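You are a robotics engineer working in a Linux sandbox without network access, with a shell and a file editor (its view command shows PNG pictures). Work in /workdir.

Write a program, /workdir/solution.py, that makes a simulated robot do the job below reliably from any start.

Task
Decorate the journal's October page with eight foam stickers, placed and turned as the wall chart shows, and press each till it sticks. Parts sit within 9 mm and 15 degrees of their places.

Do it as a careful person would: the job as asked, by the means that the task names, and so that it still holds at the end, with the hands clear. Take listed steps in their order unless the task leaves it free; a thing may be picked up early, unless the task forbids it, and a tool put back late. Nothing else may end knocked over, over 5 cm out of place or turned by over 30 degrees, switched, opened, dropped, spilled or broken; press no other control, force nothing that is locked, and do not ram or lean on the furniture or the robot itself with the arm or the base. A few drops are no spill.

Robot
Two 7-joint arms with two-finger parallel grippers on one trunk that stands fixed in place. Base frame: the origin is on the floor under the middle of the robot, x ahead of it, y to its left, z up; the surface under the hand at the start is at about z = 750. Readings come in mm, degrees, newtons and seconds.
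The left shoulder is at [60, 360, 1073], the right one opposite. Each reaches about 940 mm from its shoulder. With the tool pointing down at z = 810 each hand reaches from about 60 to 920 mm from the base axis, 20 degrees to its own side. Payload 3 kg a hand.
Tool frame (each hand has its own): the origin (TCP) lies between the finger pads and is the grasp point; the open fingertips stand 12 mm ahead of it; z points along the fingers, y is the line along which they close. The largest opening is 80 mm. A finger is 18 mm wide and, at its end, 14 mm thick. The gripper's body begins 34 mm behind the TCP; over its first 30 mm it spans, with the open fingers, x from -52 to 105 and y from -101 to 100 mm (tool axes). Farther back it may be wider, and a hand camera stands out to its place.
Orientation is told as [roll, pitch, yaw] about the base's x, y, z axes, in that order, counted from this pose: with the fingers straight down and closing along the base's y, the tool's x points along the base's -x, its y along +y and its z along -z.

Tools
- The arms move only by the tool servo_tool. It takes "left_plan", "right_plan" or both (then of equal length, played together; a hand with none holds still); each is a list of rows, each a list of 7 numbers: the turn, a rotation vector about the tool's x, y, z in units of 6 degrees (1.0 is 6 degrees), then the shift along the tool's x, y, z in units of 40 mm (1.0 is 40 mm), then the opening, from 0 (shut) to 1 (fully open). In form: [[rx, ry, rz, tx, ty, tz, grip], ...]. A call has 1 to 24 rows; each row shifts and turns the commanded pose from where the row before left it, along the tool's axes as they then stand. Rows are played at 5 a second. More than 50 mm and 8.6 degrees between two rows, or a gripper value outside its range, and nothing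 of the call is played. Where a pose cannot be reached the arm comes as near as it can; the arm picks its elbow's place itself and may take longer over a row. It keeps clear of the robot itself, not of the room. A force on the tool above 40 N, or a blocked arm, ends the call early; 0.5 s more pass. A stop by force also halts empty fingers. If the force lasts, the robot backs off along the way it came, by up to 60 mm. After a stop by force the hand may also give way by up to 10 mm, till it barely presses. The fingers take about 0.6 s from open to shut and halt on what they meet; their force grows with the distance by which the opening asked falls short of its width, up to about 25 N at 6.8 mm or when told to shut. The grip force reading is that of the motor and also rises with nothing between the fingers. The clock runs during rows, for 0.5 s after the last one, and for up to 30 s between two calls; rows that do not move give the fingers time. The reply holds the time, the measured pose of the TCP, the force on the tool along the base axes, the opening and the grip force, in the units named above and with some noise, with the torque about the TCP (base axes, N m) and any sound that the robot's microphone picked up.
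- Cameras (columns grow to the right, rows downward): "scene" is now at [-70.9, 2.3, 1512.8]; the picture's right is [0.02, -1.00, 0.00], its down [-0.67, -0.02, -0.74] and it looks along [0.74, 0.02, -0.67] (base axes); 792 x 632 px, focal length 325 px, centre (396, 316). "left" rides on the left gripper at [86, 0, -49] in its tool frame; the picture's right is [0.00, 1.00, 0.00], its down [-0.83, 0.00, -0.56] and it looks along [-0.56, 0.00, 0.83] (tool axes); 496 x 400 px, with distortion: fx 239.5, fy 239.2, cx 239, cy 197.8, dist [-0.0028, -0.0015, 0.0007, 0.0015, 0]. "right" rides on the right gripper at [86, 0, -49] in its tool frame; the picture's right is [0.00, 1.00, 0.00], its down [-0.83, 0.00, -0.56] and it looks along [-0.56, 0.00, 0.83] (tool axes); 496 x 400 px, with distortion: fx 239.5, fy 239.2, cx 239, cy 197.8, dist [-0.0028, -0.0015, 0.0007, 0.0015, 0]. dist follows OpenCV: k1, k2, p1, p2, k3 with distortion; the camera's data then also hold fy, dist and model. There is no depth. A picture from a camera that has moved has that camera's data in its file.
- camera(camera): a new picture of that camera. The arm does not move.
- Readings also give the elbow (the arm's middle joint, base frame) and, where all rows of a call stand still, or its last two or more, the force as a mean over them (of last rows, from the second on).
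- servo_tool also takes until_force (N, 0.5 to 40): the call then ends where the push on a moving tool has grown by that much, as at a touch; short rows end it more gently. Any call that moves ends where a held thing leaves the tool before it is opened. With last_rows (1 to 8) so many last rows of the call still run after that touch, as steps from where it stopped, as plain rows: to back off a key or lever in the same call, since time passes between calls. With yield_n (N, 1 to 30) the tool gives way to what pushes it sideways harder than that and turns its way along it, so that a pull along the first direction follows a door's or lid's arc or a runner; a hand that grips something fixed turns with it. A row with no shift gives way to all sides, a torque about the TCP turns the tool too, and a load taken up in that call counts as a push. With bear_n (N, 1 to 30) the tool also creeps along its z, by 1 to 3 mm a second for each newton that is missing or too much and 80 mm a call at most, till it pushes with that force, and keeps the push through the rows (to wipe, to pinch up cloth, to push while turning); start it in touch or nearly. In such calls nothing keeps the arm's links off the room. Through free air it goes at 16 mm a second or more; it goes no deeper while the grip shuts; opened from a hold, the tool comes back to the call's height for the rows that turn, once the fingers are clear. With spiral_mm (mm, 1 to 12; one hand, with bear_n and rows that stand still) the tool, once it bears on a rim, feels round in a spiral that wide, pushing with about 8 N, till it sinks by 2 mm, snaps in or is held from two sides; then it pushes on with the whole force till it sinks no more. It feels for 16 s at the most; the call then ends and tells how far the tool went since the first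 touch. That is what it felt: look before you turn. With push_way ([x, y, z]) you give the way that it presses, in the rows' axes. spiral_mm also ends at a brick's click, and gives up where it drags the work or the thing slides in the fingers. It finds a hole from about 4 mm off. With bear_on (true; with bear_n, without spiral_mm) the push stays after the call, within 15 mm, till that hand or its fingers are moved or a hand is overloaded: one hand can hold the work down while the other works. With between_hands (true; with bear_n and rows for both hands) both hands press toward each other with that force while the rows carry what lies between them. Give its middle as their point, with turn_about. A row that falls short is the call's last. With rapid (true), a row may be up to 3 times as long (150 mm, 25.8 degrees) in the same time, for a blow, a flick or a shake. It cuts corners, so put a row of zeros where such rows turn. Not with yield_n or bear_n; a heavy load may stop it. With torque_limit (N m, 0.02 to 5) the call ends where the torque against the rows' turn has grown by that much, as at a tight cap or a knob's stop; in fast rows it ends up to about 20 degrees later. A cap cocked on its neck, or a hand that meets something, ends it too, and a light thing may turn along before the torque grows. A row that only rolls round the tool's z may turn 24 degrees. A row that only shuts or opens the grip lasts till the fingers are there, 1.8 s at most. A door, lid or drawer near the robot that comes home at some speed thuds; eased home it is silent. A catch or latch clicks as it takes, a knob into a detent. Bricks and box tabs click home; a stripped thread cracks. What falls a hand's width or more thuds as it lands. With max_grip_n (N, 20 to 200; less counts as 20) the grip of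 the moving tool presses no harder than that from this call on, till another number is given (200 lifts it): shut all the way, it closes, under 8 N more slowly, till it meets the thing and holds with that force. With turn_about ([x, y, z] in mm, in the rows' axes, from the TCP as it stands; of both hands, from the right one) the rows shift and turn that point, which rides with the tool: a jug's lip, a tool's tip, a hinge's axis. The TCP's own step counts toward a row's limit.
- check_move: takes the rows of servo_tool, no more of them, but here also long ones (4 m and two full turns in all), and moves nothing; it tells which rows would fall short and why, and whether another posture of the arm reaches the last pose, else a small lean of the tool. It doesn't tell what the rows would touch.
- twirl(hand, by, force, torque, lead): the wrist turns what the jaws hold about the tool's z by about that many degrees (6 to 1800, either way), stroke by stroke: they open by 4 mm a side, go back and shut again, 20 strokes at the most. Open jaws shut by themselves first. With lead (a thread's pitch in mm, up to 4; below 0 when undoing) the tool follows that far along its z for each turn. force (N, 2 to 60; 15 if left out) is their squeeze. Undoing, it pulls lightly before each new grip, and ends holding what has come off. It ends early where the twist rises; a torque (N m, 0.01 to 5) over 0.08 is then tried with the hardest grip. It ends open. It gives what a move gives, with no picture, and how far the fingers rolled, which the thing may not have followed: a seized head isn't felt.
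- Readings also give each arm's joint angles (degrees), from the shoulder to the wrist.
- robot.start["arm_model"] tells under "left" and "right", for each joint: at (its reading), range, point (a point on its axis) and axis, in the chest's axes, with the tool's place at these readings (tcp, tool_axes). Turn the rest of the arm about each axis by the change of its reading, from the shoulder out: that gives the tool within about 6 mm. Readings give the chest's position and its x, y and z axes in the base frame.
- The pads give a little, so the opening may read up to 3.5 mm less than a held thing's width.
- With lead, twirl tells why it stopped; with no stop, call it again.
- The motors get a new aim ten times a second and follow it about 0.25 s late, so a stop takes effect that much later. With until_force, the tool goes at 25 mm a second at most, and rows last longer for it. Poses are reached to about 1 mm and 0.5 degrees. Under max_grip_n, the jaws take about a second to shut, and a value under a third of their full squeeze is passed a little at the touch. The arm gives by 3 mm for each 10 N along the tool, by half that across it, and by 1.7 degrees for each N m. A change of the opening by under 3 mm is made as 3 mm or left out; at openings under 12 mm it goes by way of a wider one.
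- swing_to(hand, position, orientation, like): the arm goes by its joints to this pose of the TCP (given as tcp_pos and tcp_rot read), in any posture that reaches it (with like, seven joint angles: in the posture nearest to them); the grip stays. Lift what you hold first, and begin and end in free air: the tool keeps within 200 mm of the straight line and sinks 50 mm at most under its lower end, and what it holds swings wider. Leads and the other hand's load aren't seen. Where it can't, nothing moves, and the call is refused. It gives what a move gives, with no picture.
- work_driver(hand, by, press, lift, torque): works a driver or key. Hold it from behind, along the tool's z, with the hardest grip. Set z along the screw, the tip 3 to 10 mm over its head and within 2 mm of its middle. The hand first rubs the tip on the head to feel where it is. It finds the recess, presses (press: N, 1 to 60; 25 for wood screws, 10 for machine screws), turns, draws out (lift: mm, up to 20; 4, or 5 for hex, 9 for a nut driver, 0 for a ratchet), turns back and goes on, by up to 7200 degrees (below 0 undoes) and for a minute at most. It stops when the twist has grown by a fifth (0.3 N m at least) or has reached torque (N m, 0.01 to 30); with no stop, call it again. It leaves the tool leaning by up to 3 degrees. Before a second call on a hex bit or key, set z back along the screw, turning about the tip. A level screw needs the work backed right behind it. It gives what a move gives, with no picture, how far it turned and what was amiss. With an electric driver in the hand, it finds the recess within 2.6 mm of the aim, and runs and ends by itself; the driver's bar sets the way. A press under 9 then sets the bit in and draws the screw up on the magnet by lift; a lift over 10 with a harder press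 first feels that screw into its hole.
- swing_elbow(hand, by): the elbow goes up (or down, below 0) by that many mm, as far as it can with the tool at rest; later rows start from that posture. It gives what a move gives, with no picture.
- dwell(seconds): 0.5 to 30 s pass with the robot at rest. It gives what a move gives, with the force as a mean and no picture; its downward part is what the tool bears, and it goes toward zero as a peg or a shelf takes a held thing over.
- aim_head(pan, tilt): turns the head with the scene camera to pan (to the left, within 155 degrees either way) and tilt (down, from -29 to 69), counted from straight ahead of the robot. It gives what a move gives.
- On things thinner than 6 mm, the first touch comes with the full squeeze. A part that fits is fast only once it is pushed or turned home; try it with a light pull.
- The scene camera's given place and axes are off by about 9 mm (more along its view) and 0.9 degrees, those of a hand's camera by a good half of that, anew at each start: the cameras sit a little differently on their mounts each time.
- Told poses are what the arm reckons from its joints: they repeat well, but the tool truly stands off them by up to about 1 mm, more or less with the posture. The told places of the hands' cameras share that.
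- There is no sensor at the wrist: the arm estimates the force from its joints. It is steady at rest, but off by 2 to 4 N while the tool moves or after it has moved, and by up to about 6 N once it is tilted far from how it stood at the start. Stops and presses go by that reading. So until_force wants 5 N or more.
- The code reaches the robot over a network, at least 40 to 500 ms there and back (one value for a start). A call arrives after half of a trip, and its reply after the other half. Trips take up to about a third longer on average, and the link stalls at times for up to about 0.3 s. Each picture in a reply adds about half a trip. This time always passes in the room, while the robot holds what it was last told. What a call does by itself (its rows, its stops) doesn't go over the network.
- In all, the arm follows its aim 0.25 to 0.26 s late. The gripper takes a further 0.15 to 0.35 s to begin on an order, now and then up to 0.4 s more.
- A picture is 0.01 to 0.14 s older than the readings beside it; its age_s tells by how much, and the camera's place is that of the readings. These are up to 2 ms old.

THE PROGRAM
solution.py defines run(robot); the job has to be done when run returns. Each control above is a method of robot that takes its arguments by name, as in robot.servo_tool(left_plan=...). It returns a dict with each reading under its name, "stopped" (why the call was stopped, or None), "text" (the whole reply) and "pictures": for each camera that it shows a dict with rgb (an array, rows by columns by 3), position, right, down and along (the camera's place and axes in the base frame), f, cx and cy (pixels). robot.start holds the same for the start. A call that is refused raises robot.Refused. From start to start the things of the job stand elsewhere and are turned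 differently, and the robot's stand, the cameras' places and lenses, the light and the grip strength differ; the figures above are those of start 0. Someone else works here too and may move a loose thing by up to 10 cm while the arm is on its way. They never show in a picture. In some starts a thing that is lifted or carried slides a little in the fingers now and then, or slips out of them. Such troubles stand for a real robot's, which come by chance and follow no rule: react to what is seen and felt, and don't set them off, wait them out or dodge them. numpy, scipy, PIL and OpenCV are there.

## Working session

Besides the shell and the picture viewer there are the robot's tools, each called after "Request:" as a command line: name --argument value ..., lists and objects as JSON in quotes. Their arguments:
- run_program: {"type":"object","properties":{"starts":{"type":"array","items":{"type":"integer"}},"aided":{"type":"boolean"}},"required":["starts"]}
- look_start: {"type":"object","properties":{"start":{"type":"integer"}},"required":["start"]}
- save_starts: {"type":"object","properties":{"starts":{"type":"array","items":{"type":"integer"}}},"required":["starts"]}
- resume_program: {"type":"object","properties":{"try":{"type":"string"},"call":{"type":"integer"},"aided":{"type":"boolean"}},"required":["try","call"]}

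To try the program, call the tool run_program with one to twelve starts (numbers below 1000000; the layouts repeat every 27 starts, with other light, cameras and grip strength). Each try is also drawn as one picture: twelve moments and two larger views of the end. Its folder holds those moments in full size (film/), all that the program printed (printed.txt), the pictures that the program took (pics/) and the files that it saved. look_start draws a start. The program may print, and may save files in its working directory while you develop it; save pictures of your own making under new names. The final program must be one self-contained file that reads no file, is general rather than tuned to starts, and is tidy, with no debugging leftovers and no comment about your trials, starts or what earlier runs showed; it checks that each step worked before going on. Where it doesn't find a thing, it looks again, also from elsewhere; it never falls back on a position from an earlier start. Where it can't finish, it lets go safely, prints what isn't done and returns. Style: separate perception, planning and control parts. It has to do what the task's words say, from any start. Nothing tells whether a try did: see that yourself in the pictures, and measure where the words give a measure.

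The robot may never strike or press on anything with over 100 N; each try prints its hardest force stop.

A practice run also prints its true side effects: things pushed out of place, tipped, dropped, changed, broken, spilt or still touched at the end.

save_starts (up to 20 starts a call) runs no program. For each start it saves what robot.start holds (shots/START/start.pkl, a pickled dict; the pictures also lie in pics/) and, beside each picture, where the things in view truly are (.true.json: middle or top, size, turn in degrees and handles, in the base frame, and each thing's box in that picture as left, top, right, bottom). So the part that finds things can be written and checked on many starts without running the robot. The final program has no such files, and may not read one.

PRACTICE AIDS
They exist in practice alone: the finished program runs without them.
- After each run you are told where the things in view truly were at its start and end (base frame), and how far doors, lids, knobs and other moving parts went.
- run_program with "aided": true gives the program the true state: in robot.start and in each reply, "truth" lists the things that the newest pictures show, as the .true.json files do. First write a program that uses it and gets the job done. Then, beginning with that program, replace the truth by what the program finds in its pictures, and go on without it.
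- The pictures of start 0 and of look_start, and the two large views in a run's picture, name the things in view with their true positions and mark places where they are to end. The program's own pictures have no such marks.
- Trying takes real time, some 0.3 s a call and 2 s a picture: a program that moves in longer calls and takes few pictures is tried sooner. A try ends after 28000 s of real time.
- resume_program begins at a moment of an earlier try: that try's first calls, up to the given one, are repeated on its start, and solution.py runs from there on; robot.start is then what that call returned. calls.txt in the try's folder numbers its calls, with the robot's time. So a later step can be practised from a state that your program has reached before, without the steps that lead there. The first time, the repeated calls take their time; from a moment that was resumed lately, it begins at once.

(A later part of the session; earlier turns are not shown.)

```bash
cd /workdir && cat parts/p6*
```

```text
# ---------------------------------------------------------------------------------------------
# Planning: what the arms can reach and where they fit
# ---------------------------------------------------------------------------------------------

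SHOULDER = {"left": np.array([60.0, 360.0, 1073.0]), "right": np.array([60.0, -360.0, 1073.0])}
PARKED = {"left": np.array([585.0, 570.0, 1030.0, 0.0, 0.0]),
          "right": np.array([585.0, -570.0, 1030.0, 0.0, 0.0])}
PARKED_JOINTS = [-22.0, 5.0, 0.0, 120.0, 0.0, 55.0, -22.0]
MIDDLE_TWIST = {"left": -45.0, "right": 45.0}   # of the last joint's range, from the arm's plane
MOST_TWIST = 152.0
UPPER_ARM, FOREARM, FOREARM_KINK = 326.6, 392.8, 12.1
WRIST_HEIGHT, WRIST_OFFSET = 207.0, 88.0
MOST_STRETCH = 712.0                            # from shoulder to wrist
TILTS = (0.0, 8.0, -8.0, 14.0, -14.0, 20.0, -20.0, 25.0, -25.0, 32.0, 40.0)
CARRY_Z = RAIL_Z + 34.0


def box_surface(low, high):
    spans = [np.linspace(a, b, int(np.ceil((b - a) / 16.0)) + 1) for a, b in zip(low, high)]
    points = np.array(list(product(*spans)))
    return points[np.any((points == low) | (points == high), 1)]


# The hand's surface in tool axes: body, side box, camera and its stalk, flange, button housing.
HAND_POINTS = np.concatenate([
    box_surface((-23, -102, -108), (23, 102, -34)),
    box_surface((-52, -16, -80), (-28, 16, -45)),
    box_surface((74, -22, -84), (106, 22, -52)),
    box_surface((28, -5, -92), (76, 5, -78)),
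    *(at_height(45.0 * heading(np.arange(0.0, 360.0, 20.0)), z) for z in (-105, -125, -145, -165)),
    box_surface((-36, -90, -160), (36, -45, -110)),
])
# The fingers with what they may hold, and their tips, which may pass closer over the rack.
FINGER_POINTS = box_surface((-22, -54, -34), (22, 54, -4))
TIP_POINTS = box_surface((-16, -54, TIP_REACH), (16, 54, TIP_REACH))


def subdivided(waypoints, most_mm, most_degrees):
    """Poses along straight legs between waypoints, the first left out."""
    poses = []
    for start, end in zip(waypoints, waypoints[1:]):
        count = max(np.linalg.norm((end - start)[:3]) / most_mm,
                    np.linalg.norm((end - start)[3:]) / most_degrees, 1)
        poses.extend(np.linspace(start, end, int(np.ceil(count)) + 1)[1:])
    return np.array(poses)


def twist_of(hand, poses):
    return poses[..., 3] - bearing(poses[..., :2] - SHOULDER[hand][:2]) - MIDDLE_TWIST[hand]


def within_twist(hand, poses):
    """The same poses, with whole turns added to their yaw as the last joint needs them."""
    twist = twist_of(hand, poses)
    return poses + (wrapped(twist) - twist)[..., None] * [0, 0, 0, 1, 0]


def posture(hand, poses):
    """With the elbow up: the wrist's place, the forearm's direction, and the wrist's bend."""
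    pointing = tool_axes(poses)[..., 2]
    above = poses[:, :3] - WRIST_HEIGHT * pointing
    forearm = level = unit((above - SHOULDER[hand]) * [1, 1, 0])
    for _ in range(3):
        ahead = forearm + 0.5 * level
        ahead = unit(ahead - np.sum(ahead * pointing, 1, keepdims=True) * pointing)
        wrist = above - WRIST_OFFSET * ahead
        span = wrist - SHOULDER[hand]
        stretch = np.linalg.norm(span, axis=1)
        cosine = (FOREARM ** 2 + stretch ** 2 - UPPER_ARM ** 2) / (2 * FOREARM * stretch)
        dip = (np.arccos(np.clip(cosine, -1, 1)) - np.arcsin(span[:, 2] / stretch)
               + np.radians(FOREARM_KINK))
        level = unit(span * [1, 1, 0])
        forearm = level * np.cos(dip)[:, None] - np.outer(np.sin(dip), [0, 0, 1])
    return wrist, forearm, np.degrees(np.arcsin(np.sum(forearm * ahead, 1)))


def reach_costs(hand, poses):
    """0 for poses that are comfortably reached, infinite for those that aren't reached."""
    wrist, _, bend = posture(hand, poses)
    stretch = np.linalg.norm(wrist - SHOULDER[hand], axis=1)
    twist = np.abs(twist_of(hand, poses))
    excesses = [stretch - MOST_STRETCH + 22, 15 - bend, twist - MOST_TWIST + 15]
    cost = np.sum((np.maximum(excesses, 0) / 15) ** 2, 0)
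    reached = (stretch < MOST_STRETCH) & (stretch > 300) & (bend > -12) & (twist < MOST_TWIST)
    other_hand = PARKED[hand][:2] * [1, -1]
    reached &= np.linalg.norm(poses[:, :2] - other_hand, axis=1) > 300
    return np.where(reached, cost, np.inf)


def clearances(hand, poses, obstacles, points=HAND_POINTS):
    """Least distance of hand, wrist and forearm from what stands on the desk."""
    axes = tool_axes(poses)
    surface = poses[:, None, :3] + points @ axes.transpose(0, 2, 1)
    wrist, forearm, _ = posture(hand, poses)
    balls = [(poses[:, :3] - WRIST_HEIGHT * axes[..., 2], 52), (wrist, 62),
             (wrist - 90 * forearm, 70), (wrist - 180 * forearm, 75)]
    return np.min([obstacles.gap(surface).min(1)]
                  + [obstacles.gap(middle) - radius for middle, radius in balls], 0)


def travel_clearances(hand, poses, obstacles):
    """The same with the fingers, whose tips keep some more room over tall things."""
    tips = poses[:, None, :3] + TIP_POINTS @ tool_axes(poses).transpose(0, 2, 1)
    tips[..., 2] = np.maximum(tips[..., 2] - 18.0, RAIL_Z + 40.0)
    return np.minimum(clearances(hand, poses, obstacles, np.r_[HAND_POINTS, FINGER_POINTS]),
                      obstacles.gap(tips).min(1))


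def pose_costs(hand, poses, obstacles, measure=clearances):
    cost = reach_costs(hand, poses)
    reached = np.isfinite(cost)
    gap = measure(hand, poses[reached], obstacles)
    cost[reached] += np.where(gap > 2, (np.maximum(18 - gap, 0) / 8) ** 3, np.inf)
    return cost


def room_below(poses, obstacles):
    """How far the TCP is from standing over anything taller than the rack."""
    return obstacles.gap(at_height(poses[:, :2], RAIL_Z + 25.0))


def level_route(hand, start, goal, obstacles, floor, margin, berth):
    """Waypoints up to a height, around what stands in the way, and down; or None.

    The hand keeps a margin from all things, and what it holds a berth from being over tall
    ones; less only near an end of the route that is closer than that itself.
    """
    first, last = ends = np.array([raised(end, max(floor - end[2], 0.0)) for end in (start, goal)])
    end_gaps = travel_clearances(hand, ends, obstacles)
    berth = min(berth, *room_below(ends, obstacles) - 1.5)

    def passable(one, other):
        poses = subdivided([one, other], 15.0, 6.0)
        from_ends = np.linalg.norm(poses[:, None, :3] - ends[:, :3], axis=2)
        needed = np.minimum(margin, np.min(end_gaps - 1.5 + 0.1 * from_ends, 1))
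        return (np.isfinite(reach_costs(hand, poses)[:-1]).all()
                and room_below(poses, obstacles).min() >= berth
                and np.all(travel_clearances(hand, poses, obstacles) >= needed))

    if passable(first, last):
        return [first, last, goal]
    rings = (radius * heading(np.arange(0.0, 360.0, 45.0)) for radius in (60, 130, 210, 300))
    shifts = np.pad(np.r_[[[0.0, 0.0]], *rings], ((0, 0), (0, 3)))
    exits = [pose for pose in first + shifts if passable(first, pose)]
    entries = [pose for pose in last + shifts if passable(pose, last)]
    routes = [[first, one, other, last, goal] for one, other in product(exits, entries)]
    routes.sort(key=lambda route: np.linalg.norm(np.diff(route, axis=0)[:, :3], axis=1).sum())
    return next((route for route in routes if passable(route[1], route[2])), None)


def plan_route(hand, start, goal, obstacles, carrying):
    """Waypoints from one pose to another, as low as the things on the desk allow."""
    berth, over_all = 12.0 if carrying else -np.inf, obstacles.highest + 60.0
    for limits in ((CARRY_Z, 25.0, berth), (CARRY_Z, 14.0, berth), (CARRY_Z + 40, 14.0, berth),
                   (over_all - 65, 14.0, berth), (over_all, 14.0, berth),
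                   (over_all, 14.0, -np.inf)):
        route = level_route(hand, start, goal, obstacles, *limits)
        if route:
            return route
    raise OutOfReach(f"the {hand} arm has no free way")


def aimed_poses(target, distance, yaws, tilts):
    """Poses whose camera has the target at this distance, in the part that no finger hides."""
    poses = np.pad(grid(yaws, tilts).reshape(-1, 2), ((0, 0), (3, 0)))
    slant = np.radians(CAMERA_SLANT - 9.0 - poses[:, 4])
    sight = np.c_[heading(poses[:, 3]) * np.sin(slant)[:, None], -np.cos(slant)]
    poses[:, :3] = target - distance * sight - tool_axes(poses) @ CAMERA_AT
    return poses


def plan_view(hand, target, distance, obstacles, like, steadiness=0.3):
    """Cost and pose of a steep, clear view of a point, turned not far from a given pose."""
    yaws = like[3] + np.arange(-180.0, 180.0, 15.0)
    tilts = np.r_[like[4], np.arange(-15.0, 31.0, 10.0)]
    farther = np.array([1.0, 1.2, 1.45])
    poses = np.concatenate([aimed_poses(target, distance * by, yaws, tilts) for by in farther])
    poses = within_twist(hand, poses)
    cost = pose_costs(hand, poses, obstacles, travel_clearances)
    cost += np.repeat(4.0 * (farther - 1), len(poses) // len(farther))
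    cost += ((CAMERA_SLANT - 9.0 - poses[:, 4]) / 30) ** 2
    cost += steadiness * np.abs(poses[:, 3:] - like[3:]) @ [1 / 60, 1 / 20]
    eyes = poses[:, :3] + tool_axes(poses) @ CAMERA_AT
    sight_lines = target + np.linspace(0.25, 0.95, 12)[:, None, None] * (eyes - target)
    cost += 3.0 * np.clip(1.0 - obstacles.gap(sight_lines).min(0) / 15.0, 0.0, 1.0)
    cost[poses[:, 2] < target[2] + 50] = np.inf
    return cost.min(), poses[cost.argmin()]


# ---------------------------------------------------------------------------------------------
# Planning: how the fingers meet a sticker
# ---------------------------------------------------------------------------------------------

PICK_PLAY = 4.5      # between a finger that comes down and the sticker beside it
RELEASE_PLAY = 2.0   # the same when the finger leaves
SQUASH = 6.0         # the most by which the opening asked falls short of a sticker's width
DEPTHS = (0.0, 2.5, 5.0, 7.5)     # of the fingertips under a sticker that they take
LIFTS = (0.0, THICKNESS + 1.0)    # of fingertips that let go: on the page, or over neighbours
PAD_SWELL = 1.5      # by which a pad stands out behind its tip, where deep grips hold
TOPPLING_TILT = 80.0
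TOPPLING_Z = TABLE_Z + 56.0       # as low as the gripper's body then allows
STROKE = 175.0                    # the way of a hand that lets a sticker topple

# A contact: the TCP's place and the hand's yaw in the sticker's axes, the hand's tilt, how deep
# the fingers go under the sticker, the span that they must clear, and the sticker's width
# between the pads.
CONTACT = np.dtype([(name, float) for name in
                    ("x", "y", "yaw", "tilt", "depth", "span", "width", "cost")])


def tip_span(tilt, height):
    """From where to where a finger reaches ahead of the TCP, up to a height over its tip."""
    angle = np.radians(np.maximum(np.abs(tilt), 1e-3))
    edge = FINGER_HALF_WIDTH * np.cos(angle) - TIP_REACH * np.sin(angle)
    near = edge - np.minimum(height / np.tan(angle), 2 * FINGER_HALF_WIDTH * np.cos(angle))
    far = edge + height * np.tan(angle)
    return np.where(tilt >= 0, [near, far], [-far, -near])


def tilt_cost(tilt):
    return (tilt / (22.0 if tilt > 0 else 16.0)) ** 2


def flanks(outline, yaw):
    """Functions for how far a sticker reaches to the left and to the right of a hand's heading."""
    ahead, left = turned(outline, -yaw).T
    order = np.roll(np.arange(len(ahead)), -ahead.argmin())
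    split = ahead[order].argmax()
    sides = sorted((order[:split + 1], order[:split - 1:-1]), key=lambda side: -left[side].mean())
    return [lambda at, side=side, sign=sign: np.interp(at, ahead[side], sign * left[side])
            for side, sign in zip(sides, (1, -1))]


def holding_costs(sides, swivelled, stations):
    """For pads at rows of stations along the flanks: how readily the sticker gets out of them."""
    bearing_at, slopes, lengths, width = [], [], [], 0.0
    for flank in sides:
        reach = flank(stations)
        dent = np.maximum(reach - reach.max(1, keepdims=True) + 2.0, 0)
        share = dent / dent.sum(1, keepdims=True)
        bearing_at.append(np.sum(share * stations, 1))
        slopes.append(np.sum(share * (flank(stations + 1) - flank(stations - 1)) / 2, 1))
        lengths.append(dent.mean(1) / 2.0 * np.ptp(stations[0]))
        width += reach.max(1)
    skew = (bearing_at[0] - bearing_at[1]) / np.maximum(width, 1.0)
    slide = np.maximum(np.abs(slopes[0] + skew), np.abs(slopes[1] - skew))
    narrowest = np.min([one(stations).max(1) + other(stations).max(1)
                        for one, other in swivelled], 0)
    cost = ((slide / 0.2) ** 2 + 1.85 * np.maximum(width - narrowest, 0)
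            + 1.0 - np.max(lengths, 0) / 24 - np.min(lengths, 0) / 36)
    cost = (cost + ndimage.maximum_filter1d(cost, 5)) / 2    # the hand may be a little off
    return cost + 1.5 * np.maximum(cost - 2.0, 0) + (np.mean(bearing_at, 0) / 10) ** 2


@lru_cache(maxsize=None)
def grip_contacts(side):
    """Edge grips all round a sticker: across its middle, and deep ones also toward its ends."""
    contacts, middles = [], np.arange(-18.0, 18.1, 1.5)
    across_middle, *toward_ends = (np.abs(middles - middle) <= reach for middle, reach in
                                   ((0, 6), (-10, 1), (10, 1), (-14, 1), (14, 1)))
    for yaw in np.arange(0.0, 360.0, 6.0):
        left, right = flanks(side.outline, yaw)
        swivelled = [flanks(side.outline, yaw + by) for by in (-10, -5, 5, 10)]
        ahead = turned(side.outline, -yaw)[:, 0]
        off_the_end = (middles < ahead.min() + 6.0) | (middles > ahead.max() - 6.0)
        for tilt, depth in product(TILTS, DEPTHS):
            # Where nothing supports an edge, only a pad that reaches under it can hold it.
            pad = np.linspace(*tip_span(tilt, depth - 1.0 if depth else 2.5), 13)
            tcps = middles - pad.mean()
            costs = holding_costs((left, right), swivelled, tcps[:, None] + pad)
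            for part in [across_middle, *(toward_ends if depth else [])]:
                allowed = np.where(part & ~off_the_end, costs, np.inf)
                cost, tcp = allowed.min(), tcps[allowed.argmin()]
                if cost > (20.0 if part is across_middle else 6.0):
                    continue
                reaches = left(tcp + pad).max(), right(tcp + pad).max()
                aside = (reaches[0] - reaches[1]) / 2
                swept = tcp + np.linspace(*tip_span(tilt, depth + 4.5) + [-1.5, 1.5], 13)
                span = 2 * max(left(swept).max() - aside, right(swept).max() + aside)
                contacts.append((*turned([tcp, aside], yaw), yaw, tilt, depth,
                                 span + 2 * PAD_SWELL * (depth > 0), sum(reaches),
                                 cost + tilt_cost(tilt) + 0.04 * depth * (depth - 11.5)))
    return np.rec.array(contacts, CONTACT)


def press_contacts():
    """Ways to set the shut fingertips on a sticker's middle, or close to it."""
    ways = product(np.arange(0.0, 360.0, 6.0), TILTS, (0.0, -3.0, 3.0, -6.0, 6.0))
    return np.rec.array([(*turned([aside - tip_span(tilt, 0.5).mean(), 0.0], yaw), yaw, tilt,
                          0, 0, 0, tilt_cost(tilt) + (aside / 4.0) ** 2)
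                         for yaw, tilt, aside in ways], CONTACT)


def contact_poses(hand, contacts, place):
    """Poses of these contacts, with the fingertips level with the sticker's underside."""
    xy = place.outward(np.stack([contacts.x, contacts.y], -1))
    z = place.z - THICKNESS + tip_depth(contacts.tilt)
    poses = np.stack([xy[..., 0], xy[..., 1], z, place.turn + contacts.yaw, contacts.tilt], -1)
    return within_twist(hand, poses)


def finger_costs(contacts, poses, clutter, play):
    """Cost of bringing the fingertips close to low things, given as points on their tops."""
    tips = poses[:, 2:3] - tip_depth(poses[:, 4:])
    near = np.linalg.norm(clutter[:, :2] - poses[:, :2].mean(0), axis=1) < 70
    clutter = clutter[near & (clutter[:, 2] > tips.min() + 1.0)]
    ahead, left = np.moveaxis(turned(clutter[:, :2] - poses[:, None, :2], -poses[:, 3:4]), -1, 0)
    over_tips = clutter[:, 2] - tips
    back, front = tip_span(poses[:, 4:], np.maximum(over_tips, 0.0) + 0.5)
    inner = (contacts.width[:, None] - SQUASH) / 2
    outer = contacts.span[:, None] / 2 + play + FINGER_THICKNESS
    gaps = np.max([back - ahead, ahead - front, inner - np.abs(left), np.abs(left) - outer], 0)
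    gap = np.where(over_tips > 1.0, gaps, np.inf).min(1, initial=10.0)
    return np.where(gap > 0.5, (np.maximum(5.0 - gap, 0) / 2) ** 2, 40.0 - 5.0 * gap)


class Surroundings(NamedTuple):
    obstacles: Obstacles
    clutter: np.ndarray     # points on the tops of the low things that the fingers must keep off


def on_rail(place):
    return abs(place.z - RAIL_Z - THICKNESS) < 0.01


def picking_costs(hand, grips, place, around):
    """Only on a rail can the fingers reach under a sticker, which gives the surer hold.

    A leaning sticker is taken where both its edges are equally high.
    """
    poses = contact_poses(hand, grips, place)
    poses[:, 2] -= grips.depth
    cost = pose_costs(hand, poses, around.obstacles)
    fits = np.isfinite(cost)
    if fits.any():
        cost[fits] += finger_costs(grips[fits], poses[fits], around.clutter, PICK_PLAY)
    cost += (heading(poses[:, 3]) @ [place.lean_x, place.lean_y] / 10.0) ** 2
    if on_rail(place):
        return cost + (grips.depth == 0) * (3.0 + (grips.tilt / 12.0) ** 2)
    return np.where(grips.depth == 0, cost, np.inf)


def release_costs(grips, poses, around):
    """For each of the lifts: the cost of letting go there, with the fall that follows."""
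    return np.array([finger_costs(grips, raised(poses, lift), around.clutter, RELEASE_PLAY)
                     + lift * (lift + 2 * grips.depth) / 30.0 for lift in LIFTS])


def laying_costs(hand, grips, place, around):
    poses = contact_poses(hand, grips, place)
    cost = pose_costs(hand, poses, around.obstacles)
    fits = np.isfinite(cost)
    if fits.any():
        cost[fits] += release_costs(grips[fits], poses[fits], around).min(0)
    return cost


def toppling_costs(hand, grips, place):
    """A sticker gets upright only in a hand that took it with its camera a little lowered."""
    twist = twist_of(hand, contact_poses(hand, grips, place))
    return np.where(grips.tilt < 0, (twist / 100.0) ** 4, np.inf)


def plan_stroke(hand, start, spots, taken, obstacles):
    """The ends of a backward stroke with nearly level fingers over one of some spots.

    It runs across the arm's plane, which keeps the wrist off the table; and beside the things
    that have taken places there, but not so far from them that the table might end.
    """
    strokes, costs, things = [], [], cKDTree(taken)
    for spot, aside in product(spots, (-120, -105, -90, -75, -60, 60, 75, 90, 105, 120)):
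        yaw = bearing(spot - SHOULDER[hand][:2]) + aside
        middle = within_twist(hand, np.r_[spot, TOPPLING_Z, yaw, TOPPLING_TILT])
        poses = middle + np.outer(np.linspace(-0.5, 0.5, 5), np.r_[STROKE * heading(yaw), 0, 0, 0])
        room, wrist = things.query(poses[1:, :2])[0], posture(hand, poses)[0][-1]
        excesses = [70.0 - room.min(), room.max() - 170.0, 200.0 - wrist[0],
                    np.linalg.norm(wrist - SHOULDER[hand]) - MOST_STRETCH + 80.0,
                    np.abs(twist_of(hand, poses)).max() - 110.0, abs(abs(aside) - 90.0) / 3]
        strokes.append(poses[[0, -1]])
        costs.append(pose_costs(hand, poses, obstacles).max()
                     + np.sum((np.maximum(excesses, 0) / 15) ** 2)
                     + np.linalg.norm(poses[0, :2] - start[:2]) / 200)
    if not np.isfinite(min(costs)):
        raise Failure("there is no room to turn it over")
    return strokes[np.argmin(costs)]


class Choice(NamedTuple):
    cost: float
    hand: str
    contact: np.record


def cheapest(costs, contacts):
    """The best of the contacts, given their costs for each hand."""
    return min((Choice(cost.min(), hand, contacts[cost.argmin()]) for hand, cost in costs.items()),
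               key=lambda choice: choice.cost)


RELAY_COST = 1.2


def plan_transfer(grips, at_source, at_end, rests, around, most_cost):
    """The grip for a sticker's next move, from each hand's costs at its source and at its end.

    Where no grip suits both, the sticker is first laid on one of the resting places; that place
    is returned too, else None.
    """
    def leg(known, other_costs, rest, keep):
        choices = []
        for hand in HANDS:
            best = np.argsort(known[hand])[:keep]
            cost = known[hand][best] + other_costs(hand, grips[best], rest, around)
            choices.append(cheapest({hand: cost}, grips[best]))
        return min(choices, key=lambda choice: choice.cost)

    firsts = {hand: grips.cost + at_source[hand] for hand in HANDS}
    seconds = {hand: np.where(grips.depth, np.inf, grips.cost + at_end[hand]) for hand in HANDS}
    direct = cheapest({hand: firsts[hand] + at_end[hand] for hand in HANDS}, grips)
    total, best = direct.cost, (direct, None)
    least = RELAY_COST + sum(min(map(np.min, costs.values())) for costs in (firsts, seconds))
    for rest in rests:
        if total <= least + 0.3:
            break
        first = leg(firsts, laying_costs, rest, 40)
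        cost = RELAY_COST + first.cost + leg(seconds, picking_costs, rest, 30).cost
        if cost < total:
            total, best = cost, (first, rest)
    if total >= most_cost:
        raise Impasse("no grip on it is within reach and clear of other things")
    return best
```

```bash
cd /workdir && sed -n 1,360p parts/p8*
```

```text
# ---------------------------------------------------------------------------------------------
# The job
# ---------------------------------------------------------------------------------------------

HOVER = 35.0                  # height over a sticker of the last look before touching it
CLOSE_ENOUGH = (4.0, 6.0)     # offset and turn at which a sticker is left where it lies
GOOD_ENOUGH = (6.0, 10.0)     # the same, once it has been moved several times
TOLERANCE = (9.0, 15.0)
PRESS_FORCE, PRESS_SECONDS = 9.0, 2.0
LEAST_LEAN = 12.0             # a sticker that seems to lean less is handled as a level one
CLEAR_COST = 25.0             # a dearer move would bring the fingers onto something
MOVES_IN_A_ROW, MOST_MOVES, MOST_VAIN_HUNTS = 5, 14, 3    # for each sticker
ROUNDS = 4


def within(offset, limits):
    return offset[0] <= limits[0] and offset[1] <= limits[1]


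class Desk:
    """What is known of the things on the desk."""

    def __init__(self, obstacles, page):
        self.obstacles, self.page = obstacles, page
        self.places = {}     # of the stickers, where they were last seen or let go
        self.rack = None

    def on_page(self, place, margin=0.0):
        over = np.all(np.abs(self.page.inward(place.xy)) < PAGE_SIZE / 2 + margin)
        return over and place.z < RAIL_Z

    def page_moved_to(self, page):
        for sticker, place in self.places.items():
            if self.on_page(place):
                self.places[sticker] = page.carrying(place.relative_to(self.page))
        self.page = page

    def rack_moved(self, seen):
        """Follow the rack after some of the untouched stickers on it, and those after the rack."""
        self.rack.follow(seen)
        for sticker, home in self.rack.homes.items():
            self.places[sticker] = seen.get(sticker, self.rack.place.carrying(home))

    def grounds(self, point, reach):
        """The heights that a sticker can rest on within reach of a point."""
        page, rack = (np.abs(thing.inward(point)) for thing in (self.page, self.rack.place))
        heights = [TABLE_Z]
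        if np.all(page < PAGE_SIZE / 2 + reach) or np.all(rack < RACK_HALF_SIZE + reach):
            heights.append(PAGE_Z)
        if np.all(rack < RACK_HALF_SIZE + reach):
            heights.append(RAIL_Z)
        return heights

    def settled(self, sticker, place):
        """A roughly measured place, corrected by what the sticker must be resting on."""
        if place.lean < LEAST_LEAN:
            place = Place(*place[:4])
        error = min(sticker.lowest_at(place) - np.array(self.grounds(place.xy, 10.0)), key=abs)
        return place._replace(z=place.z - error) if abs(error) < 6.0 else place

    def gripping_place(self, sticker):
        """Where the fingers go for a sticker: for a leaning one, well down toward its foot."""
        place = self.places[sticker]
        if not place.lean:
            return place
        xy = self.rack.beside_rails(place.xy, 14.0) if self.rack.covers(place.xy) else place.xy
        normal = place.tipping[:, 2]
        face_z = place.z - normal[:2] @ (xy - place.xy) / normal[2]
        return Place(*xy, max(sticker.lowest_at(place) + THICKNESS, face_z - 8.0), *place[3:])

    def around(self, handled):
        """What is in the way when a sticker is handled."""
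        spine = PAGE_SIZE[1] / 2
        facing_page = grid(np.arange(-105.0, 106.0, 3.0), np.arange(spine + 1, spine + 40, 4.0))
        this_page = grid(np.linspace(-0.5, 0.5, 53), np.linspace(-0.5, 0.5, 35)) * PAGE_SIZE
        points = [self.rack.tops(),
                  at_height(self.page.outward(this_page.reshape(-1, 2)), self.page.z),
                  at_height(self.page.outward(facing_page.reshape(-1, 2)), self.page.z + 8.0)]
        for sticker, place in self.places.items():
            if sticker is not handled:
                rings = np.r_[sticker.outline[::3], 0.5 * sticker.outline[::12]]
                points.append(place.on_face(turned(rings, place.turn)))
        return Surroundings(self.obstacles, np.concatenate(points))

    def raised_things(self, handled):
        clutter = self.around(handled).clutter
        return clutter[np.abs(clutter[:, 2] - self.page.z) > 1.0, :2]

    def goal_is_free(self, sticker):
        room = np.float32(self.page.carrying(sticker.goal).outward(sticker.face.outline))
        return not any(cv2.intersectConvexConvex(room, np.float32(place.outward(other.outline)))[0]
                       for other, place in self.places.items() if other is not sticker)

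    def table_spots(self):
        """Points of the table before the journal."""
        spots = grid(-PAGE_SIZE[0] / 2 - np.array([75.0, 110.0, 145.0]), np.arange(-240.0, 121.0, 40.0))
        return self.page.outward(spots.reshape(-1, 2))

    def resting_places(self, sticker, lettering):
        """Free places on the page where a sticker can be laid to be gripped anew."""
        spots = grid(np.arange(-80.0, 81.0, 8.0), np.arange(-44.0, 45.0, 8.0)).reshape(-1, 2)
        taken = np.r_[self.page.inward(self.raised_things(sticker)), lettering.points[::20]]
        room = cKDTree(taken).query(spots)[0] - np.linalg.norm(sticker.outline, axis=1).max()
        room = np.minimum(room, 8.0) - 0.01 * np.linalg.norm(spots - [-50, -20], axis=1)
        chosen = []
        for spot in spots[np.argsort(-room)[:np.sum(room > -2.0)]]:
            if all(np.linalg.norm(spot - other) > 35 for other in chosen):
                chosen.append(spot)
        return [self.page.carrying(Place(*spot, THICKNESS, turn))
                for spot in chosen[:4] for turn in (0, 30, -30, 60, -60, 90, -90, 135, -135, 180)]


def places_to_look(middle):
    """A point, then points around it, the nearest first."""
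    offsets = grid(*[170.0 * np.arange(-3, 4)] * 2).reshape(-1, 2)
    points = middle + offsets[np.argsort(np.linalg.norm(offsets, axis=1), kind="stable")]
    return [point for point in points if 380 < point[0] < 950 and abs(point[1]) < 500]


class Job:
    def __init__(self, robot):
        self.arms = {hand: Arm(robot, hand) for hand in HANDS}
        self.working = None
        self.desk = self.lettering = None
        self.stickers = []
        self.penalties = defaultdict(float)    # sticker's side -> added costs of its grips
        self.lost = set()      # stickers whose place and height must be found anew
        self.ways = {}         # sticker -> points that it was carried over, the last first
        self.moves, self.vain_hunts = Counter(), Counter()
        self.placed, self.pressed = set(), set()
        self.troubles = {}

    # --- moving ---

    def go(self, arm, pose, pace=40.0):
        arm.follow(plan_route(arm.hand, arm.pose, pose, self.desk.obstacles, arm.holding), pace)

    def travel(self, hand, pose):
        """Take an empty hand to a pose, with the other one out of the way."""
        arm = self.arms[hand]
        if self.working != hand or arm.wound_up:
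            self.park()
        self.working = hand
        try:
            self.go(arm, pose)
        except OutOfReach:
            self.park()
            self.working = hand
            self.go(arm, pose)
        return arm

    def park(self):
        """Take the working hand aside, and unwind its arm there."""
        arm = self.arms.get(self.working)
        if arm is None:
            return
        try:
            self.go(arm, PARKED[arm.hand])
        except OutOfReach:
            if np.linalg.norm(arm.pose[:3] - PARKED[arm.hand][:3]) > 100.0:
                raise
        if arm.wound_up or np.linalg.norm(arm.pose - PARKED[arm.hand]) > 5.0:
            arm.swing_home()
        self.working = None

    def with_change_of_arm(self, hand, cost):
        return cost + (0.0 if hand == self.working else 0.7)

    def overview(self, point, z, distance):
        """A steep view of a point of the desk by the better placed arm; None if out of reach."""
        plans = {hand: plan_view(hand, np.r_[point, z], distance, self.desk.obstacles, arm.pose)
                 for hand, arm in self.arms.items()}
        hand = min(HANDS, key=lambda hand: self.with_change_of_arm(hand, plans[hand][0]))
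        cost, pose = plans[hand]
        if not np.isfinite(cost):
            return None
        self.arms[hand].set_opening(FULL_OPENING)
        try:
            return self.travel(hand, pose).look()
        except OutOfReach:
            return None

    # --- getting ready ---

    def face_wall(self, arm):
        """Yield views of the wall ahead from several places."""
        side = np.sign(SHOULDER[arm.hand][1])
        for x, y, z in ((680, 250, 1100), (680, 80, 1100), (640, 420, 1100), (600, 200, 1220),
                        (660, 330, 1040), (620, 130, 1040), (600, 500, 1160)):
            arm.follow([np.array([x, side * y, z, 0.0, CAMERA_SLANT - 90.0])])
            yield arm.look()

    def calibrate(self, arm):
        """Measure how the camera sits, from views that show each pad against the bare wall."""
        arm.set_opening(FULL_OPENING)
        marks = {}
        for view in self.face_wall(arm):
            marks = {side: pad_marks(view, side) or marks.get(side) for side in (-1, 1)}
            mount = measure_mount(view, marks) if all(marks.values()) else None
            if mount is not None:
                arm.mount = mount
                return
        raise Failure(f"the {arm.hand} camera doesn't show the finger pads")

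    def study_chart(self, arm):
        """Find the chart, judge its distance from two views, and read it from close by."""
        for far in self.face_wall(arm):
            far_corners = find_chart_frame(far)
            if far_corners is None:
                continue
            closer = 70.0 * unit(far.rays(far_corners).mean(0))
            arm.follow([raised(arm.pose + np.r_[closer, 0, 0], 20.0)])
            near = arm.look()
            near_corners = find_chart_frame(near)
            if near_corners is None:
                continue
            frame = triangulate([far, near], [far_corners, near_corners])
            distance = max(np.ptp(frame[:, 2]) * near.lens[1, 1] / 250.0, 220.0)
            for farther, aside in ((1.0, 0.0), (1.1, 50.0), (1.25, -50.0)):
                eye = frame.mean(0) + [-farther * distance, aside, 0.23 * farther * distance]
                pose = np.r_[eye - arm.axes @ CAMERA_AT, arm.pose[3:]]
                if np.isfinite(reach_costs(arm.hand, pose[None])[0]):
                    arm.follow([pose])
                    view = arm.look()
                    corners = find_chart_frame(view)
                    chart = None if corners is None else read_chart(view, corners)
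                    if chart:
                        return chart
        return None

    def scan(self, arm, point):
        """A view of the desk around a point from well above, and the stereo points in it."""
        middle = aimed_poses(np.r_[point, TABLE_Z], 390.0, [0.0], [10.0])[0]
        views = []
        for step in ((0, 0), (0, 40), (-40, 0), (0, -40), (40, 0)):
            arm.follow([middle + np.r_[step, 0, 0, 0]])
            views.append(arm.look())
        return views[0], stereo_points(views)

    def prepare(self):
        for arm in self.arms.values():
            arm.follow([raised(arm.pose, max(1050.0 - arm.pose[2], 0.0)), PARKED[arm.hand]])
        chart, scans = None, []
        for hand, point in (("left", (640, 180)), ("right", (700, -120))):
            arm = self.arms[hand]
            self.calibrate(arm)
            chart = chart or self.study_chart(arm)
            scans.append(self.scan(arm, point))
            arm.follow([PARKED[hand]])
        if not chart:
            raise Failure("the wall chart couldn't be read")
        self.stickers, self.lettering = chart
        views, points = zip(*scans)
        ahead = views[0].on_level([views[0].lens[:2, 2]], PAGE_Z)[0]
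        self.desk = Desk(Obstacles(np.concatenate(points)), Place(*ahead, PAGE_Z, 0.0))
        if not self.note_page(views[0], reach=220.0):
            self.see_page()
        self.find_rack(views[::-1])

    def stickers_around(self, point):
        """The places of the stickers that lie at the rails' height around a point."""
        places = {}
        for distance in (240.0, 290.0, 200.0):
            view = self.overview(point, RAIL_Z, distance)
            for sticker in self.stickers if view else ():
                seen = sticker.pattern.search(view, Place(*point, RAIL_Z + THICKNESS, 0.0), 140)
                if seen and seen.score > sticker.pattern.sure_score:
                    places[sticker] = seen.place
            if len(places) in (0, STICKER_COUNT):
                break
            point = np.mean([place.xy for place in places.values()], 0)
        return places

    def find_rack(self, views):
        """Note where the stickers lie on the first green thing that carries most of them."""
        middle = np.mean([view.eye[:2] for view in views], 0)
        others = (self.overview(point, RAIL_Z, 330.0) for point in places_to_look(middle))
        for view in filter(None, chain(views, others)):
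            for patch in green_patches(view):
                places = self.stickers_around(patch)
                if len(places) > STICKER_COUNT // 2:
                    self.desk.rack = Rack(places)
                    self.lost = set(self.stickers) - set(places)
                    self.desk.places = places | dict.fromkeys(self.lost, self.desk.rack.place)
                    return
        raise Failure("the rack with the stickers wasn't found")

    # --- looking ---

    def note_page(self, view, reach=130.0):
        page = self.desk.page
        seen = (self.lettering.search(view, page, 15, 8) if reach < 200 else None) \
            or self.lettering.search(view, page, reach, 45)
        if seen:
            self.desk.page_moved_to(seen.place)
        return bool(seen)

    def see_page(self):
        """Measure the page's place; returns a view of the whole page."""
        for point in places_to_look(self.desk.page.xy):
            view = self.overview(point, PAGE_Z, 240.0)
            if view and self.note_page(view):
                if np.linalg.norm(self.desk.page.xy - point) < 25:
                    return view
                return self.see_page()
        raise Failure("the October page wasn't found")

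    def note_rack(self, view, rack):
        """Look for the untouched stickers on a rack at this place, and follow it if they show."""
        homes = self.desk.rack.homes
        found = {sticker: sticker.pattern.search(view, rack.carrying(home), 20, 30)
                 for sticker, home in homes.items()}
        seen = {sticker: sighting.place for sticker, sighting in found.items() if sighting}
        if len(seen) > len(homes) / 2:
            self.desk.rack_moved(seen)

    def locate(self, sticker):
        """Measure a sticker's place, and that of the page or rack that it lies on."""
        desk = self.desk
        if desk.on_page(desk.places[sticker], margin=10.0):
            view = self.see_page()
        else:
            view = self.overview(desk.places[sticker].xy, desk.places[sticker].z, 220.0)
            if view:
                self.note_rack(view, desk.rack.place)
        seen = None
        if view and sticker not in self.lost:
            seen = sticker.pattern.search(view, desk.places[sticker], 10, 30)
        if seen:
            desk.places[sticker] = seen.place
        else:
            self.find_again(sticker)
        return desk.places[sticker]

    def find_again(self, sticker):
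        """Find a lost sticker; if it moved along with the rack, follow the rack too."""
        desk = self.desk
        self.lost.add(sticker)
        place, view = self.hunt(sticker)
        self.lost.discard(sticker)
        home = desk.rack.homes.get(sticker)
        if home and place.z > RAIL_Z and place.lean < LEAST_LEAN:
            self.note_rack(view, place.carrying(Place(0, 0, 0, 0).relative_to(home)))
        desk.places[sticker] = desk.settled(sticker, place)
        if home and not within(place.offset_from(desk.rack.place.carrying(home)), (4.0, 8.0)):
            del desk.rack.homes[sticker]

    def hunt(self, sticker):
        """Look for a sticker along its last way and all around; returns its place and a view."""
        desk, last = self.desk, self.desk.places[sticker].xy
        if self.vain_hunts[sticker] >= MOST_VAIN_HUNTS:
            raise Impasse("it wasn't found")
        likely = [*self.ways.get(sticker, []), last, desk.rack.place.xy, desk.page.xy]
        visited = []
        for point in chain(likely, places_to_look(last)):
            # The sticker sheets beyond the journal show the same pictures.
            if np.all(desk.page.inward(point) > PAGE_SIZE / 2 * [-1.5, 1]) or any(
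                    np.linalg.norm(point - other) < 80 for other in visited):
```

```bash
cd /workdir && sed -n 361,700p parts/p8*
```

```text
                continue
            visited.append(point)
            view = self.overview(point, PAGE_Z, 260.0 - 30.0 * self.vain_hunts[sticker])
            if view is None:
                continue
            planes = [Place(*point, z + THICKNESS, 0.0) for z in desk.grounds(point, 120.0)]
            if np.linalg.norm(point - desk.rack.place.xy) < 130:
                planes += desk.rack.slopes()
            for side in (sticker.face, sticker.back):
                found = filter(None, (side.pattern.search(view, plane, 120) for plane in planes))
                for seen in sorted(found, key=lambda seen: -seen.score)[:2]:
                    place = self.confirm(side.pattern, seen.place)
                    if place:
                        sticker.up = side
                        return place, view
        self.vain_hunts[sticker] += 1
        raise Impasse("it wasn't found")

    def confirm(self, pattern, place):
        """A sticker's place, height and lean from two near views, or None if it isn't there."""
        first = self.overview(place.xy, np.clip(place.z, TABLE_Z, RAIL_Z), 180.0)
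        if first is None:
            return None
        arm = self.arms[self.working]
        poses = arm.pose + np.outer([40.0, -40.0], np.r_[heading(arm.pose[3] + 90.0), 0, 0, 0])
        self.go(arm, poses[pose_costs(arm.hand, poses, self.desk.obstacles).argmin()])
        views = [first, arm.look()]
        found = [pattern.search(view, place, 30, 30, leniency=0.15) for view in views]
        if not all(found):
            return None
        pixels = [[view.pixels(np.array(seen.place[:3]))] for view, seen in zip(views, found)]
        start = Place(*triangulate(views, pixels)[0], *found[0].place[3:])
        place, score = pattern.refine(views, start, free=Place._fields)
        plausible = TABLE_Z - 2 < place.z < RAIL_Z + 40
        return place if plausible and score > pattern.sure_score else None

    def last_look(self, arm, sticker, limits):
        """From just above a sticker, measure its place once more."""
        expected = self.desk.places[sticker]
        seen = sticker.pattern.search(arm.look(), expected, 12, 30)
        if not (seen and within(seen.place.offset_from(expected), limits)):
            self.lost.add(sticker)
            raise Failure("it wasn't where it had been seen")
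        return seen.place

    # --- handling ---

    def plan_move(self, sticker, most_cost):
        """The grip for a sticker's next move, and the resting place if the move ends at one."""
        desk, grips = self.desk, grip_contacts(sticker.up).copy()
        source, around = desk.gripping_place(sticker), desk.around(sticker)
        grips.span += 0.2 * source.lean
        at_source = {hand: self.with_change_of_arm(hand, self.penalties[sticker.up])
                     + picking_costs(hand, grips, source, around) for hand in HANDS}
        if sticker.up is sticker.back:
            at_end = {hand: toppling_costs(hand, grips, source) for hand in HANDS}
        elif desk.goal_is_free(sticker):
            goal = desk.page.carrying(sticker.goal)
            at_end = {hand: laying_costs(hand, grips, goal, around) for hand in HANDS}
        else:
            raise Impasse("another sticker lies in its place")
        rests = desk.resting_places(sticker, self.lettering)
        return plan_transfer(grips, at_source, at_end, rests, around, most_cost)

    def discourage(self, side, grip, by):
        """Make like grips less welcome, should the sticker need moving again."""
        grips = grip_contacts(side)
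        alike = np.abs(wrapped(2 * (grips.yaw - grip.yaw))) < 20
        self.penalties[side] += by * alike * (1 + 0.5 * (grips.tilt == grip.tilt))

    def transfer(self, sticker, most_cost):
        """Move a sticker a step on: to its goal, onto its back, or to where that can be done."""
        desk = self.desk
        (_, hand, grip), rest = self.plan_move(sticker, most_cost)
        end_on_page = rest.relative_to(desk.page) if rest else sticker.goal
        if on_rail(desk.places[sticker]) and not (grip.depth or self.arms[hand].touches):
            self.feel_page(hand, sticker)
        self.moves[sticker] += 1
        self.discourage(sticker.up, grip, 0.4)
        self.ways.pop(sticker, None)
        self.pressed.clear()    # the fingers may brush any of them loose
        try:
            arm = self.pick(hand, sticker, grip)
        except Failure:
            self.discourage(sticker.up, grip, 1.2)
            raise
        arm.trail = [arm.pose]
        try:
            arm.follow([raised(arm.pose, 12.0 + grip.depth)], pace=4.0)
            if sticker.up is sticker.back and not rest:
                self.topple(arm, sticker, grip)
            else:
                self.lay(arm, sticker, grip, end_on_page)
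        except Failure:
            desk.places[sticker] = Place(*arm.pose[:2], TABLE_Z + THICKNESS, 0.0)
            self.ways[sticker] = subdivided([*arm.trail, arm.pose], 20.0, 360.0)[::-1, :2]
            raise

    def feel_page(self, hand, sticker):
        """Touch the page at a free place, so that the hand can then skim closely over a rail."""
        for rest in self.desk.resting_places(sticker, self.lettering):
            pose = within_twist(hand, np.array([*rest.xy, PAGE_Z + TIP_REACH, rest.turn, 0.0]))
            if pose_costs(hand, pose[None], self.desk.obstacles)[0] < 1.0:
                arm = self.travel(hand, raised(pose, HOVER))
                arm.set_opening(15.0)
                arm.set_down(pose)
                arm.follow([raised(pose, HOVER)])
                return

    def pick(self, hand, sticker, grip):
        desk = self.desk
        hover = contact_poses(hand, grip, desk.gripping_place(sticker))
        height = HOVER - min(grip.tilt, 0) + 0.4 * desk.places[sticker].lean
        arm = self.travel(hand, raised(hover, height))
        arm.set_opening(grip.span + 2 * PICK_PLAY)
        desk.places[sticker] = self.last_look(arm, sticker, (7.0, 12.0))
        # From here on, a step that goes wrong may leave the sticker anywhere.
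        desk.rack.homes.pop(sticker, None)
        self.lost.add(sticker)
        place = desk.gripping_place(sticker)
        pose = contact_poses(hand, grip, place)
        if on_rail(place):
            arm.feel_down(raised(pose, arm.touch_height - (grip.depth or -0.7)), 11.0)
        else:
            arm.set_down(pose, 4.0 if desk.on_page(place) and not place.lean else 28.0)
        if arm.pose[2] > pose[2] + arm.touch_height + THICKNESS - 1.5:
            raise Failure("a finger came down on something")
        if not arm.grip(grip.width, SQUASH if grip.depth else 0.75 * SQUASH):
            raise Failure("the fingers didn't get hold of it")
        return arm

    def carry(self, arm, pose):
        """Take a held sticker to a pose."""
        if arm.holding:
            self.go(arm, pose, pace=25.0)
        if not arm.holding:
            raise Failure("it slipped out of the fingers")

    def grip_as_held(self, arm, sticker, grip):
        """The grip as the camera shows it now; as it was, if the sticker doesn't show clearly."""
        hand = hand_place(arm.pose)
        turn = hand.turn - grip.yaw
        expected = Place(*(hand.xy - turned([grip.x, grip.y], turn)),
                         hand.z - tip_depth(grip.tilt) + THICKNESS + grip.depth, turn)
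        squash = np.clip(arm.opening / grip.width, 0.7, 1.0)
        seen = grip.tilt > -15 and sticker.pattern.search(arm.look(), expected, 10, 36, squash)
        if not seen:
            return grip
        held, relative = grip.copy(), hand.relative_to(seen.place)
        held.x, held.y, held.yaw = relative.x, relative.y, relative.turn
        return held

    def topple(self, arm, sticker, grip):
        """Let go of a held sticker upright and moving, so that it trips over onto its back."""
        desk = self.desk
        start, end = plan_stroke(arm.hand, arm.pose, desk.table_spots(),
                                 desk.around(sticker).clutter[:, :2], desk.obstacles)
        self.carry(arm, np.r_[raised(start, 60.0)[:4], grip.tilt])
        try:
            arm.follow([raised(start, 60.0)])
            arm.raise_elbow()
            arm.follow([start], pace=20.0)
            arm.let_go_moving(end, grip.span + 25.0)
        finally:
            arm.follow([raised(arm.pose, 30.0), np.r_[raised(arm.pose, 60.0)[:4], 0.0]])
        desk.places[sticker] = Place(*(start + end)[:2] / 2, TABLE_Z + THICKNESS, 0.0)

    def lay(self, arm, sticker, grip, end_on_page):
        """Carry a held sticker to a place on the page, and let go of it there."""
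        desk, hand = self.desk, arm.hand
        laying = contact_poses(hand, grip, desk.page.carrying(end_on_page))
        for distance in (115.0, 200.0):
            cost, pose = plan_view(hand, np.r_[desk.page.xy, PAGE_Z], distance, desk.obstacles,
                                   laying, steadiness=3.0)
            if np.isfinite(cost):
                self.carry(arm, pose)
                if self.note_page(arm.look()):
                    break
        around, grips = desk.around(sticker), np.rec.array([tuple(grip)], CONTACT)
        for end in [desk.page.carrying(end_on_page), *desk.resting_places(sticker, self.lettering)]:
            if np.isfinite(laying_costs(hand, grips, end, around)[0]):
                break
        else:
            raise Failure("there is no place to lay it with this grip")
        self.carry(arm, raised(contact_poses(hand, grip, end), 15.0))
        held = self.grip_as_held(arm, sticker, grip)
        if np.isfinite(pose_costs(hand, contact_poses(hand, held, end)[None], desk.obstacles)[0]):
            grip = held
        pose = contact_poses(hand, grip, end)
        lift = LIFTS[release_costs(grips, pose[None], around).argmin()]
        if lift:
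            arm.feel_down(raised(pose, arm.touch_height + lift), 4.0)
        else:
            arm.set_down(pose)
        arm.set_opening(grip.span + 2 * RELEASE_PLAY)
        desk.places[sticker] = end
        self.lost.discard(sticker)
        arm.follow([raised(arm.pose, 10.0)], pace=5.0)
        arm.set_opening(arm.asked_opening + 12.0)    # in case it still hangs on a pad
        arm.follow([raised(arm.pose, 12.0)], pace=12.0)

    def press(self, sticker):
        """Press a sticker onto the page with the shut fingertips."""
        place, contacts, costs = self.desk.places[sticker], press_contacts(), {}
        for hand, arm in self.arms.items():
            poses = raised(contact_poses(hand, contacts, place), THICKNESS)
            costs[hand] = (self.with_change_of_arm(hand, contacts.cost)
                           + pose_costs(hand, poses, self.desk.obstacles)
                           + 0.002 * np.abs(poses[:, 3] - arm.pose[3]))
        cost, hand, contact = cheapest(costs, contacts)
        if not np.isfinite(cost):
            raise Failure("the fingers can't get at it")
        hover = raised(contact_poses(hand, contact, place), HOVER - min(contact.tilt, 0))
        arm = self.travel(hand, hover)
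        place = self.last_look(arm, sticker, (6.0, 10.0))
        arm.set_opening(0.0)
        top = raised(contact_poses(hand, contact, place), THICKNESS)
        if arm.press_down(top, PRESS_FORCE, PRESS_SECONDS) < 0.8 * PRESS_FORCE:
            raise Failure("it wasn't pressed hard enough")

    # --- the steps of the job ---

    def offset(self, sticker):
        """How far a sticker is from its goal, by what was last seen."""
        return self.desk.places[sticker].offset_from(self.desk.page.carrying(sticker.goal))

    def lies_at_goal(self, sticker, limits):
        flat = sticker.up is sticker.face and not self.desk.places[sticker].lean
        return flat and within(self.offset(sticker), limits)

    def give_up_step(self, sticker, failure):
        self.troubles[sticker] = str(failure)
        self.let_go()

    def bring_to_goal(self, sticker, most_cost):
        """Look and move a sticker in turn, until it is seen to lie at its goal."""
        for moves_left in range(MOVES_IN_A_ROW, -1, -1):
            try:
                self.locate(sticker)
                limits = CLOSE_ENOUGH if self.moves[sticker] < 3 else GOOD_ENOUGH
                if self.lies_at_goal(sticker, limits):
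                    self.placed.add(sticker)
                    return
                if not moves_left or self.moves[sticker] >= MOST_MOVES:
                    raise Impasse("it couldn't be brought to its place")
                self.transfer(sticker, most_cost)
            except Failure as failure:
                self.give_up_step(sticker, failure)
                if isinstance(failure, Impasse):
                    return

    def fasten(self, sticker):
        """Press a placed sticker; after a press that didn't work, look for it and press anew."""
        for attempt in range(3):
            try:
                if attempt:
                    self.locate(sticker)
                if self.lies_at_goal(sticker, TOLERANCE):
                    self.press(sticker)
                    self.pressed.add(sticker)
                return
            except Failure as failure:
                self.give_up_step(sticker, failure)

    def inspect(self):
        """Look at the page, and strike off the stickers that aren't at their goals any more."""
        for sticker in [sticker for sticker in self.stickers if sticker in self.placed]:
            try:
                self.locate(sticker)
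                if not self.lies_at_goal(sticker, np.add(GOOD_ENOUGH, 1.0)):
                    raise Failure("it was shifted from its place")
            except Failure as failure:
                self.troubles[sticker] = str(failure)
                self.placed.discard(sticker)
                self.pressed.discard(sticker)

    def decorate(self):
        for _ in range(ROUNDS):
            for most_cost, sticker in product((CLEAR_COST, CLEAR_COST, np.inf), self.stickers):
                if sticker not in self.placed:
                    self.bring_to_goal(sticker, most_cost)
            for sticker in self.stickers:
                if sticker in self.placed - self.pressed:
                    self.fasten(sticker)
            self.inspect()
            if len(self.pressed) == len(self.stickers):
                return

    def let_go(self):
        """Free the working hand: set down what it holds, and lift it off the desk."""
        arm = self.arms.get(self.working)
        if arm is None:
            return
        if arm.holding:
            arm.shift(DOWN * (arm.pose[2] - TABLE_Z), 3.0, rest=0, until_force=6.0)
            arm.shift(-DOWN, 1.0)
        if arm.asked_opening > 0.0:
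            arm.set_opening(max(arm.asked_opening, arm.opening) + SQUASH + 2 * RELEASE_PLAY)
        arm.shift(-DOWN * max(CARRY_Z - arm.pose[2], 0.0), 10.0)

    def withdraw(self):
        self.let_go()
        self.park()

    def report(self):
        for sticker in self.stickers:
            if sticker in self.pressed:
                distance, turn = self.offset(sticker)
                print(f"Done: {sticker.name}, off by {distance:.1f} mm and {turn:.0f} degrees.")
            else:
                trouble = self.troubles.get(sticker, "it wasn't placed and pressed")
                print(f"Not done: {sticker.name}: {trouble}.")


def run(robot):
    job = Job(robot)
    try:
        job.prepare()
        job.decorate()
    except Failure as failure:
        print(f"The job was given up: {failure}.")
    try:
        job.withdraw()
    except Failure as failure:
        print(f"The hands couldn't be parked: {failure}.")
    job.report()
```

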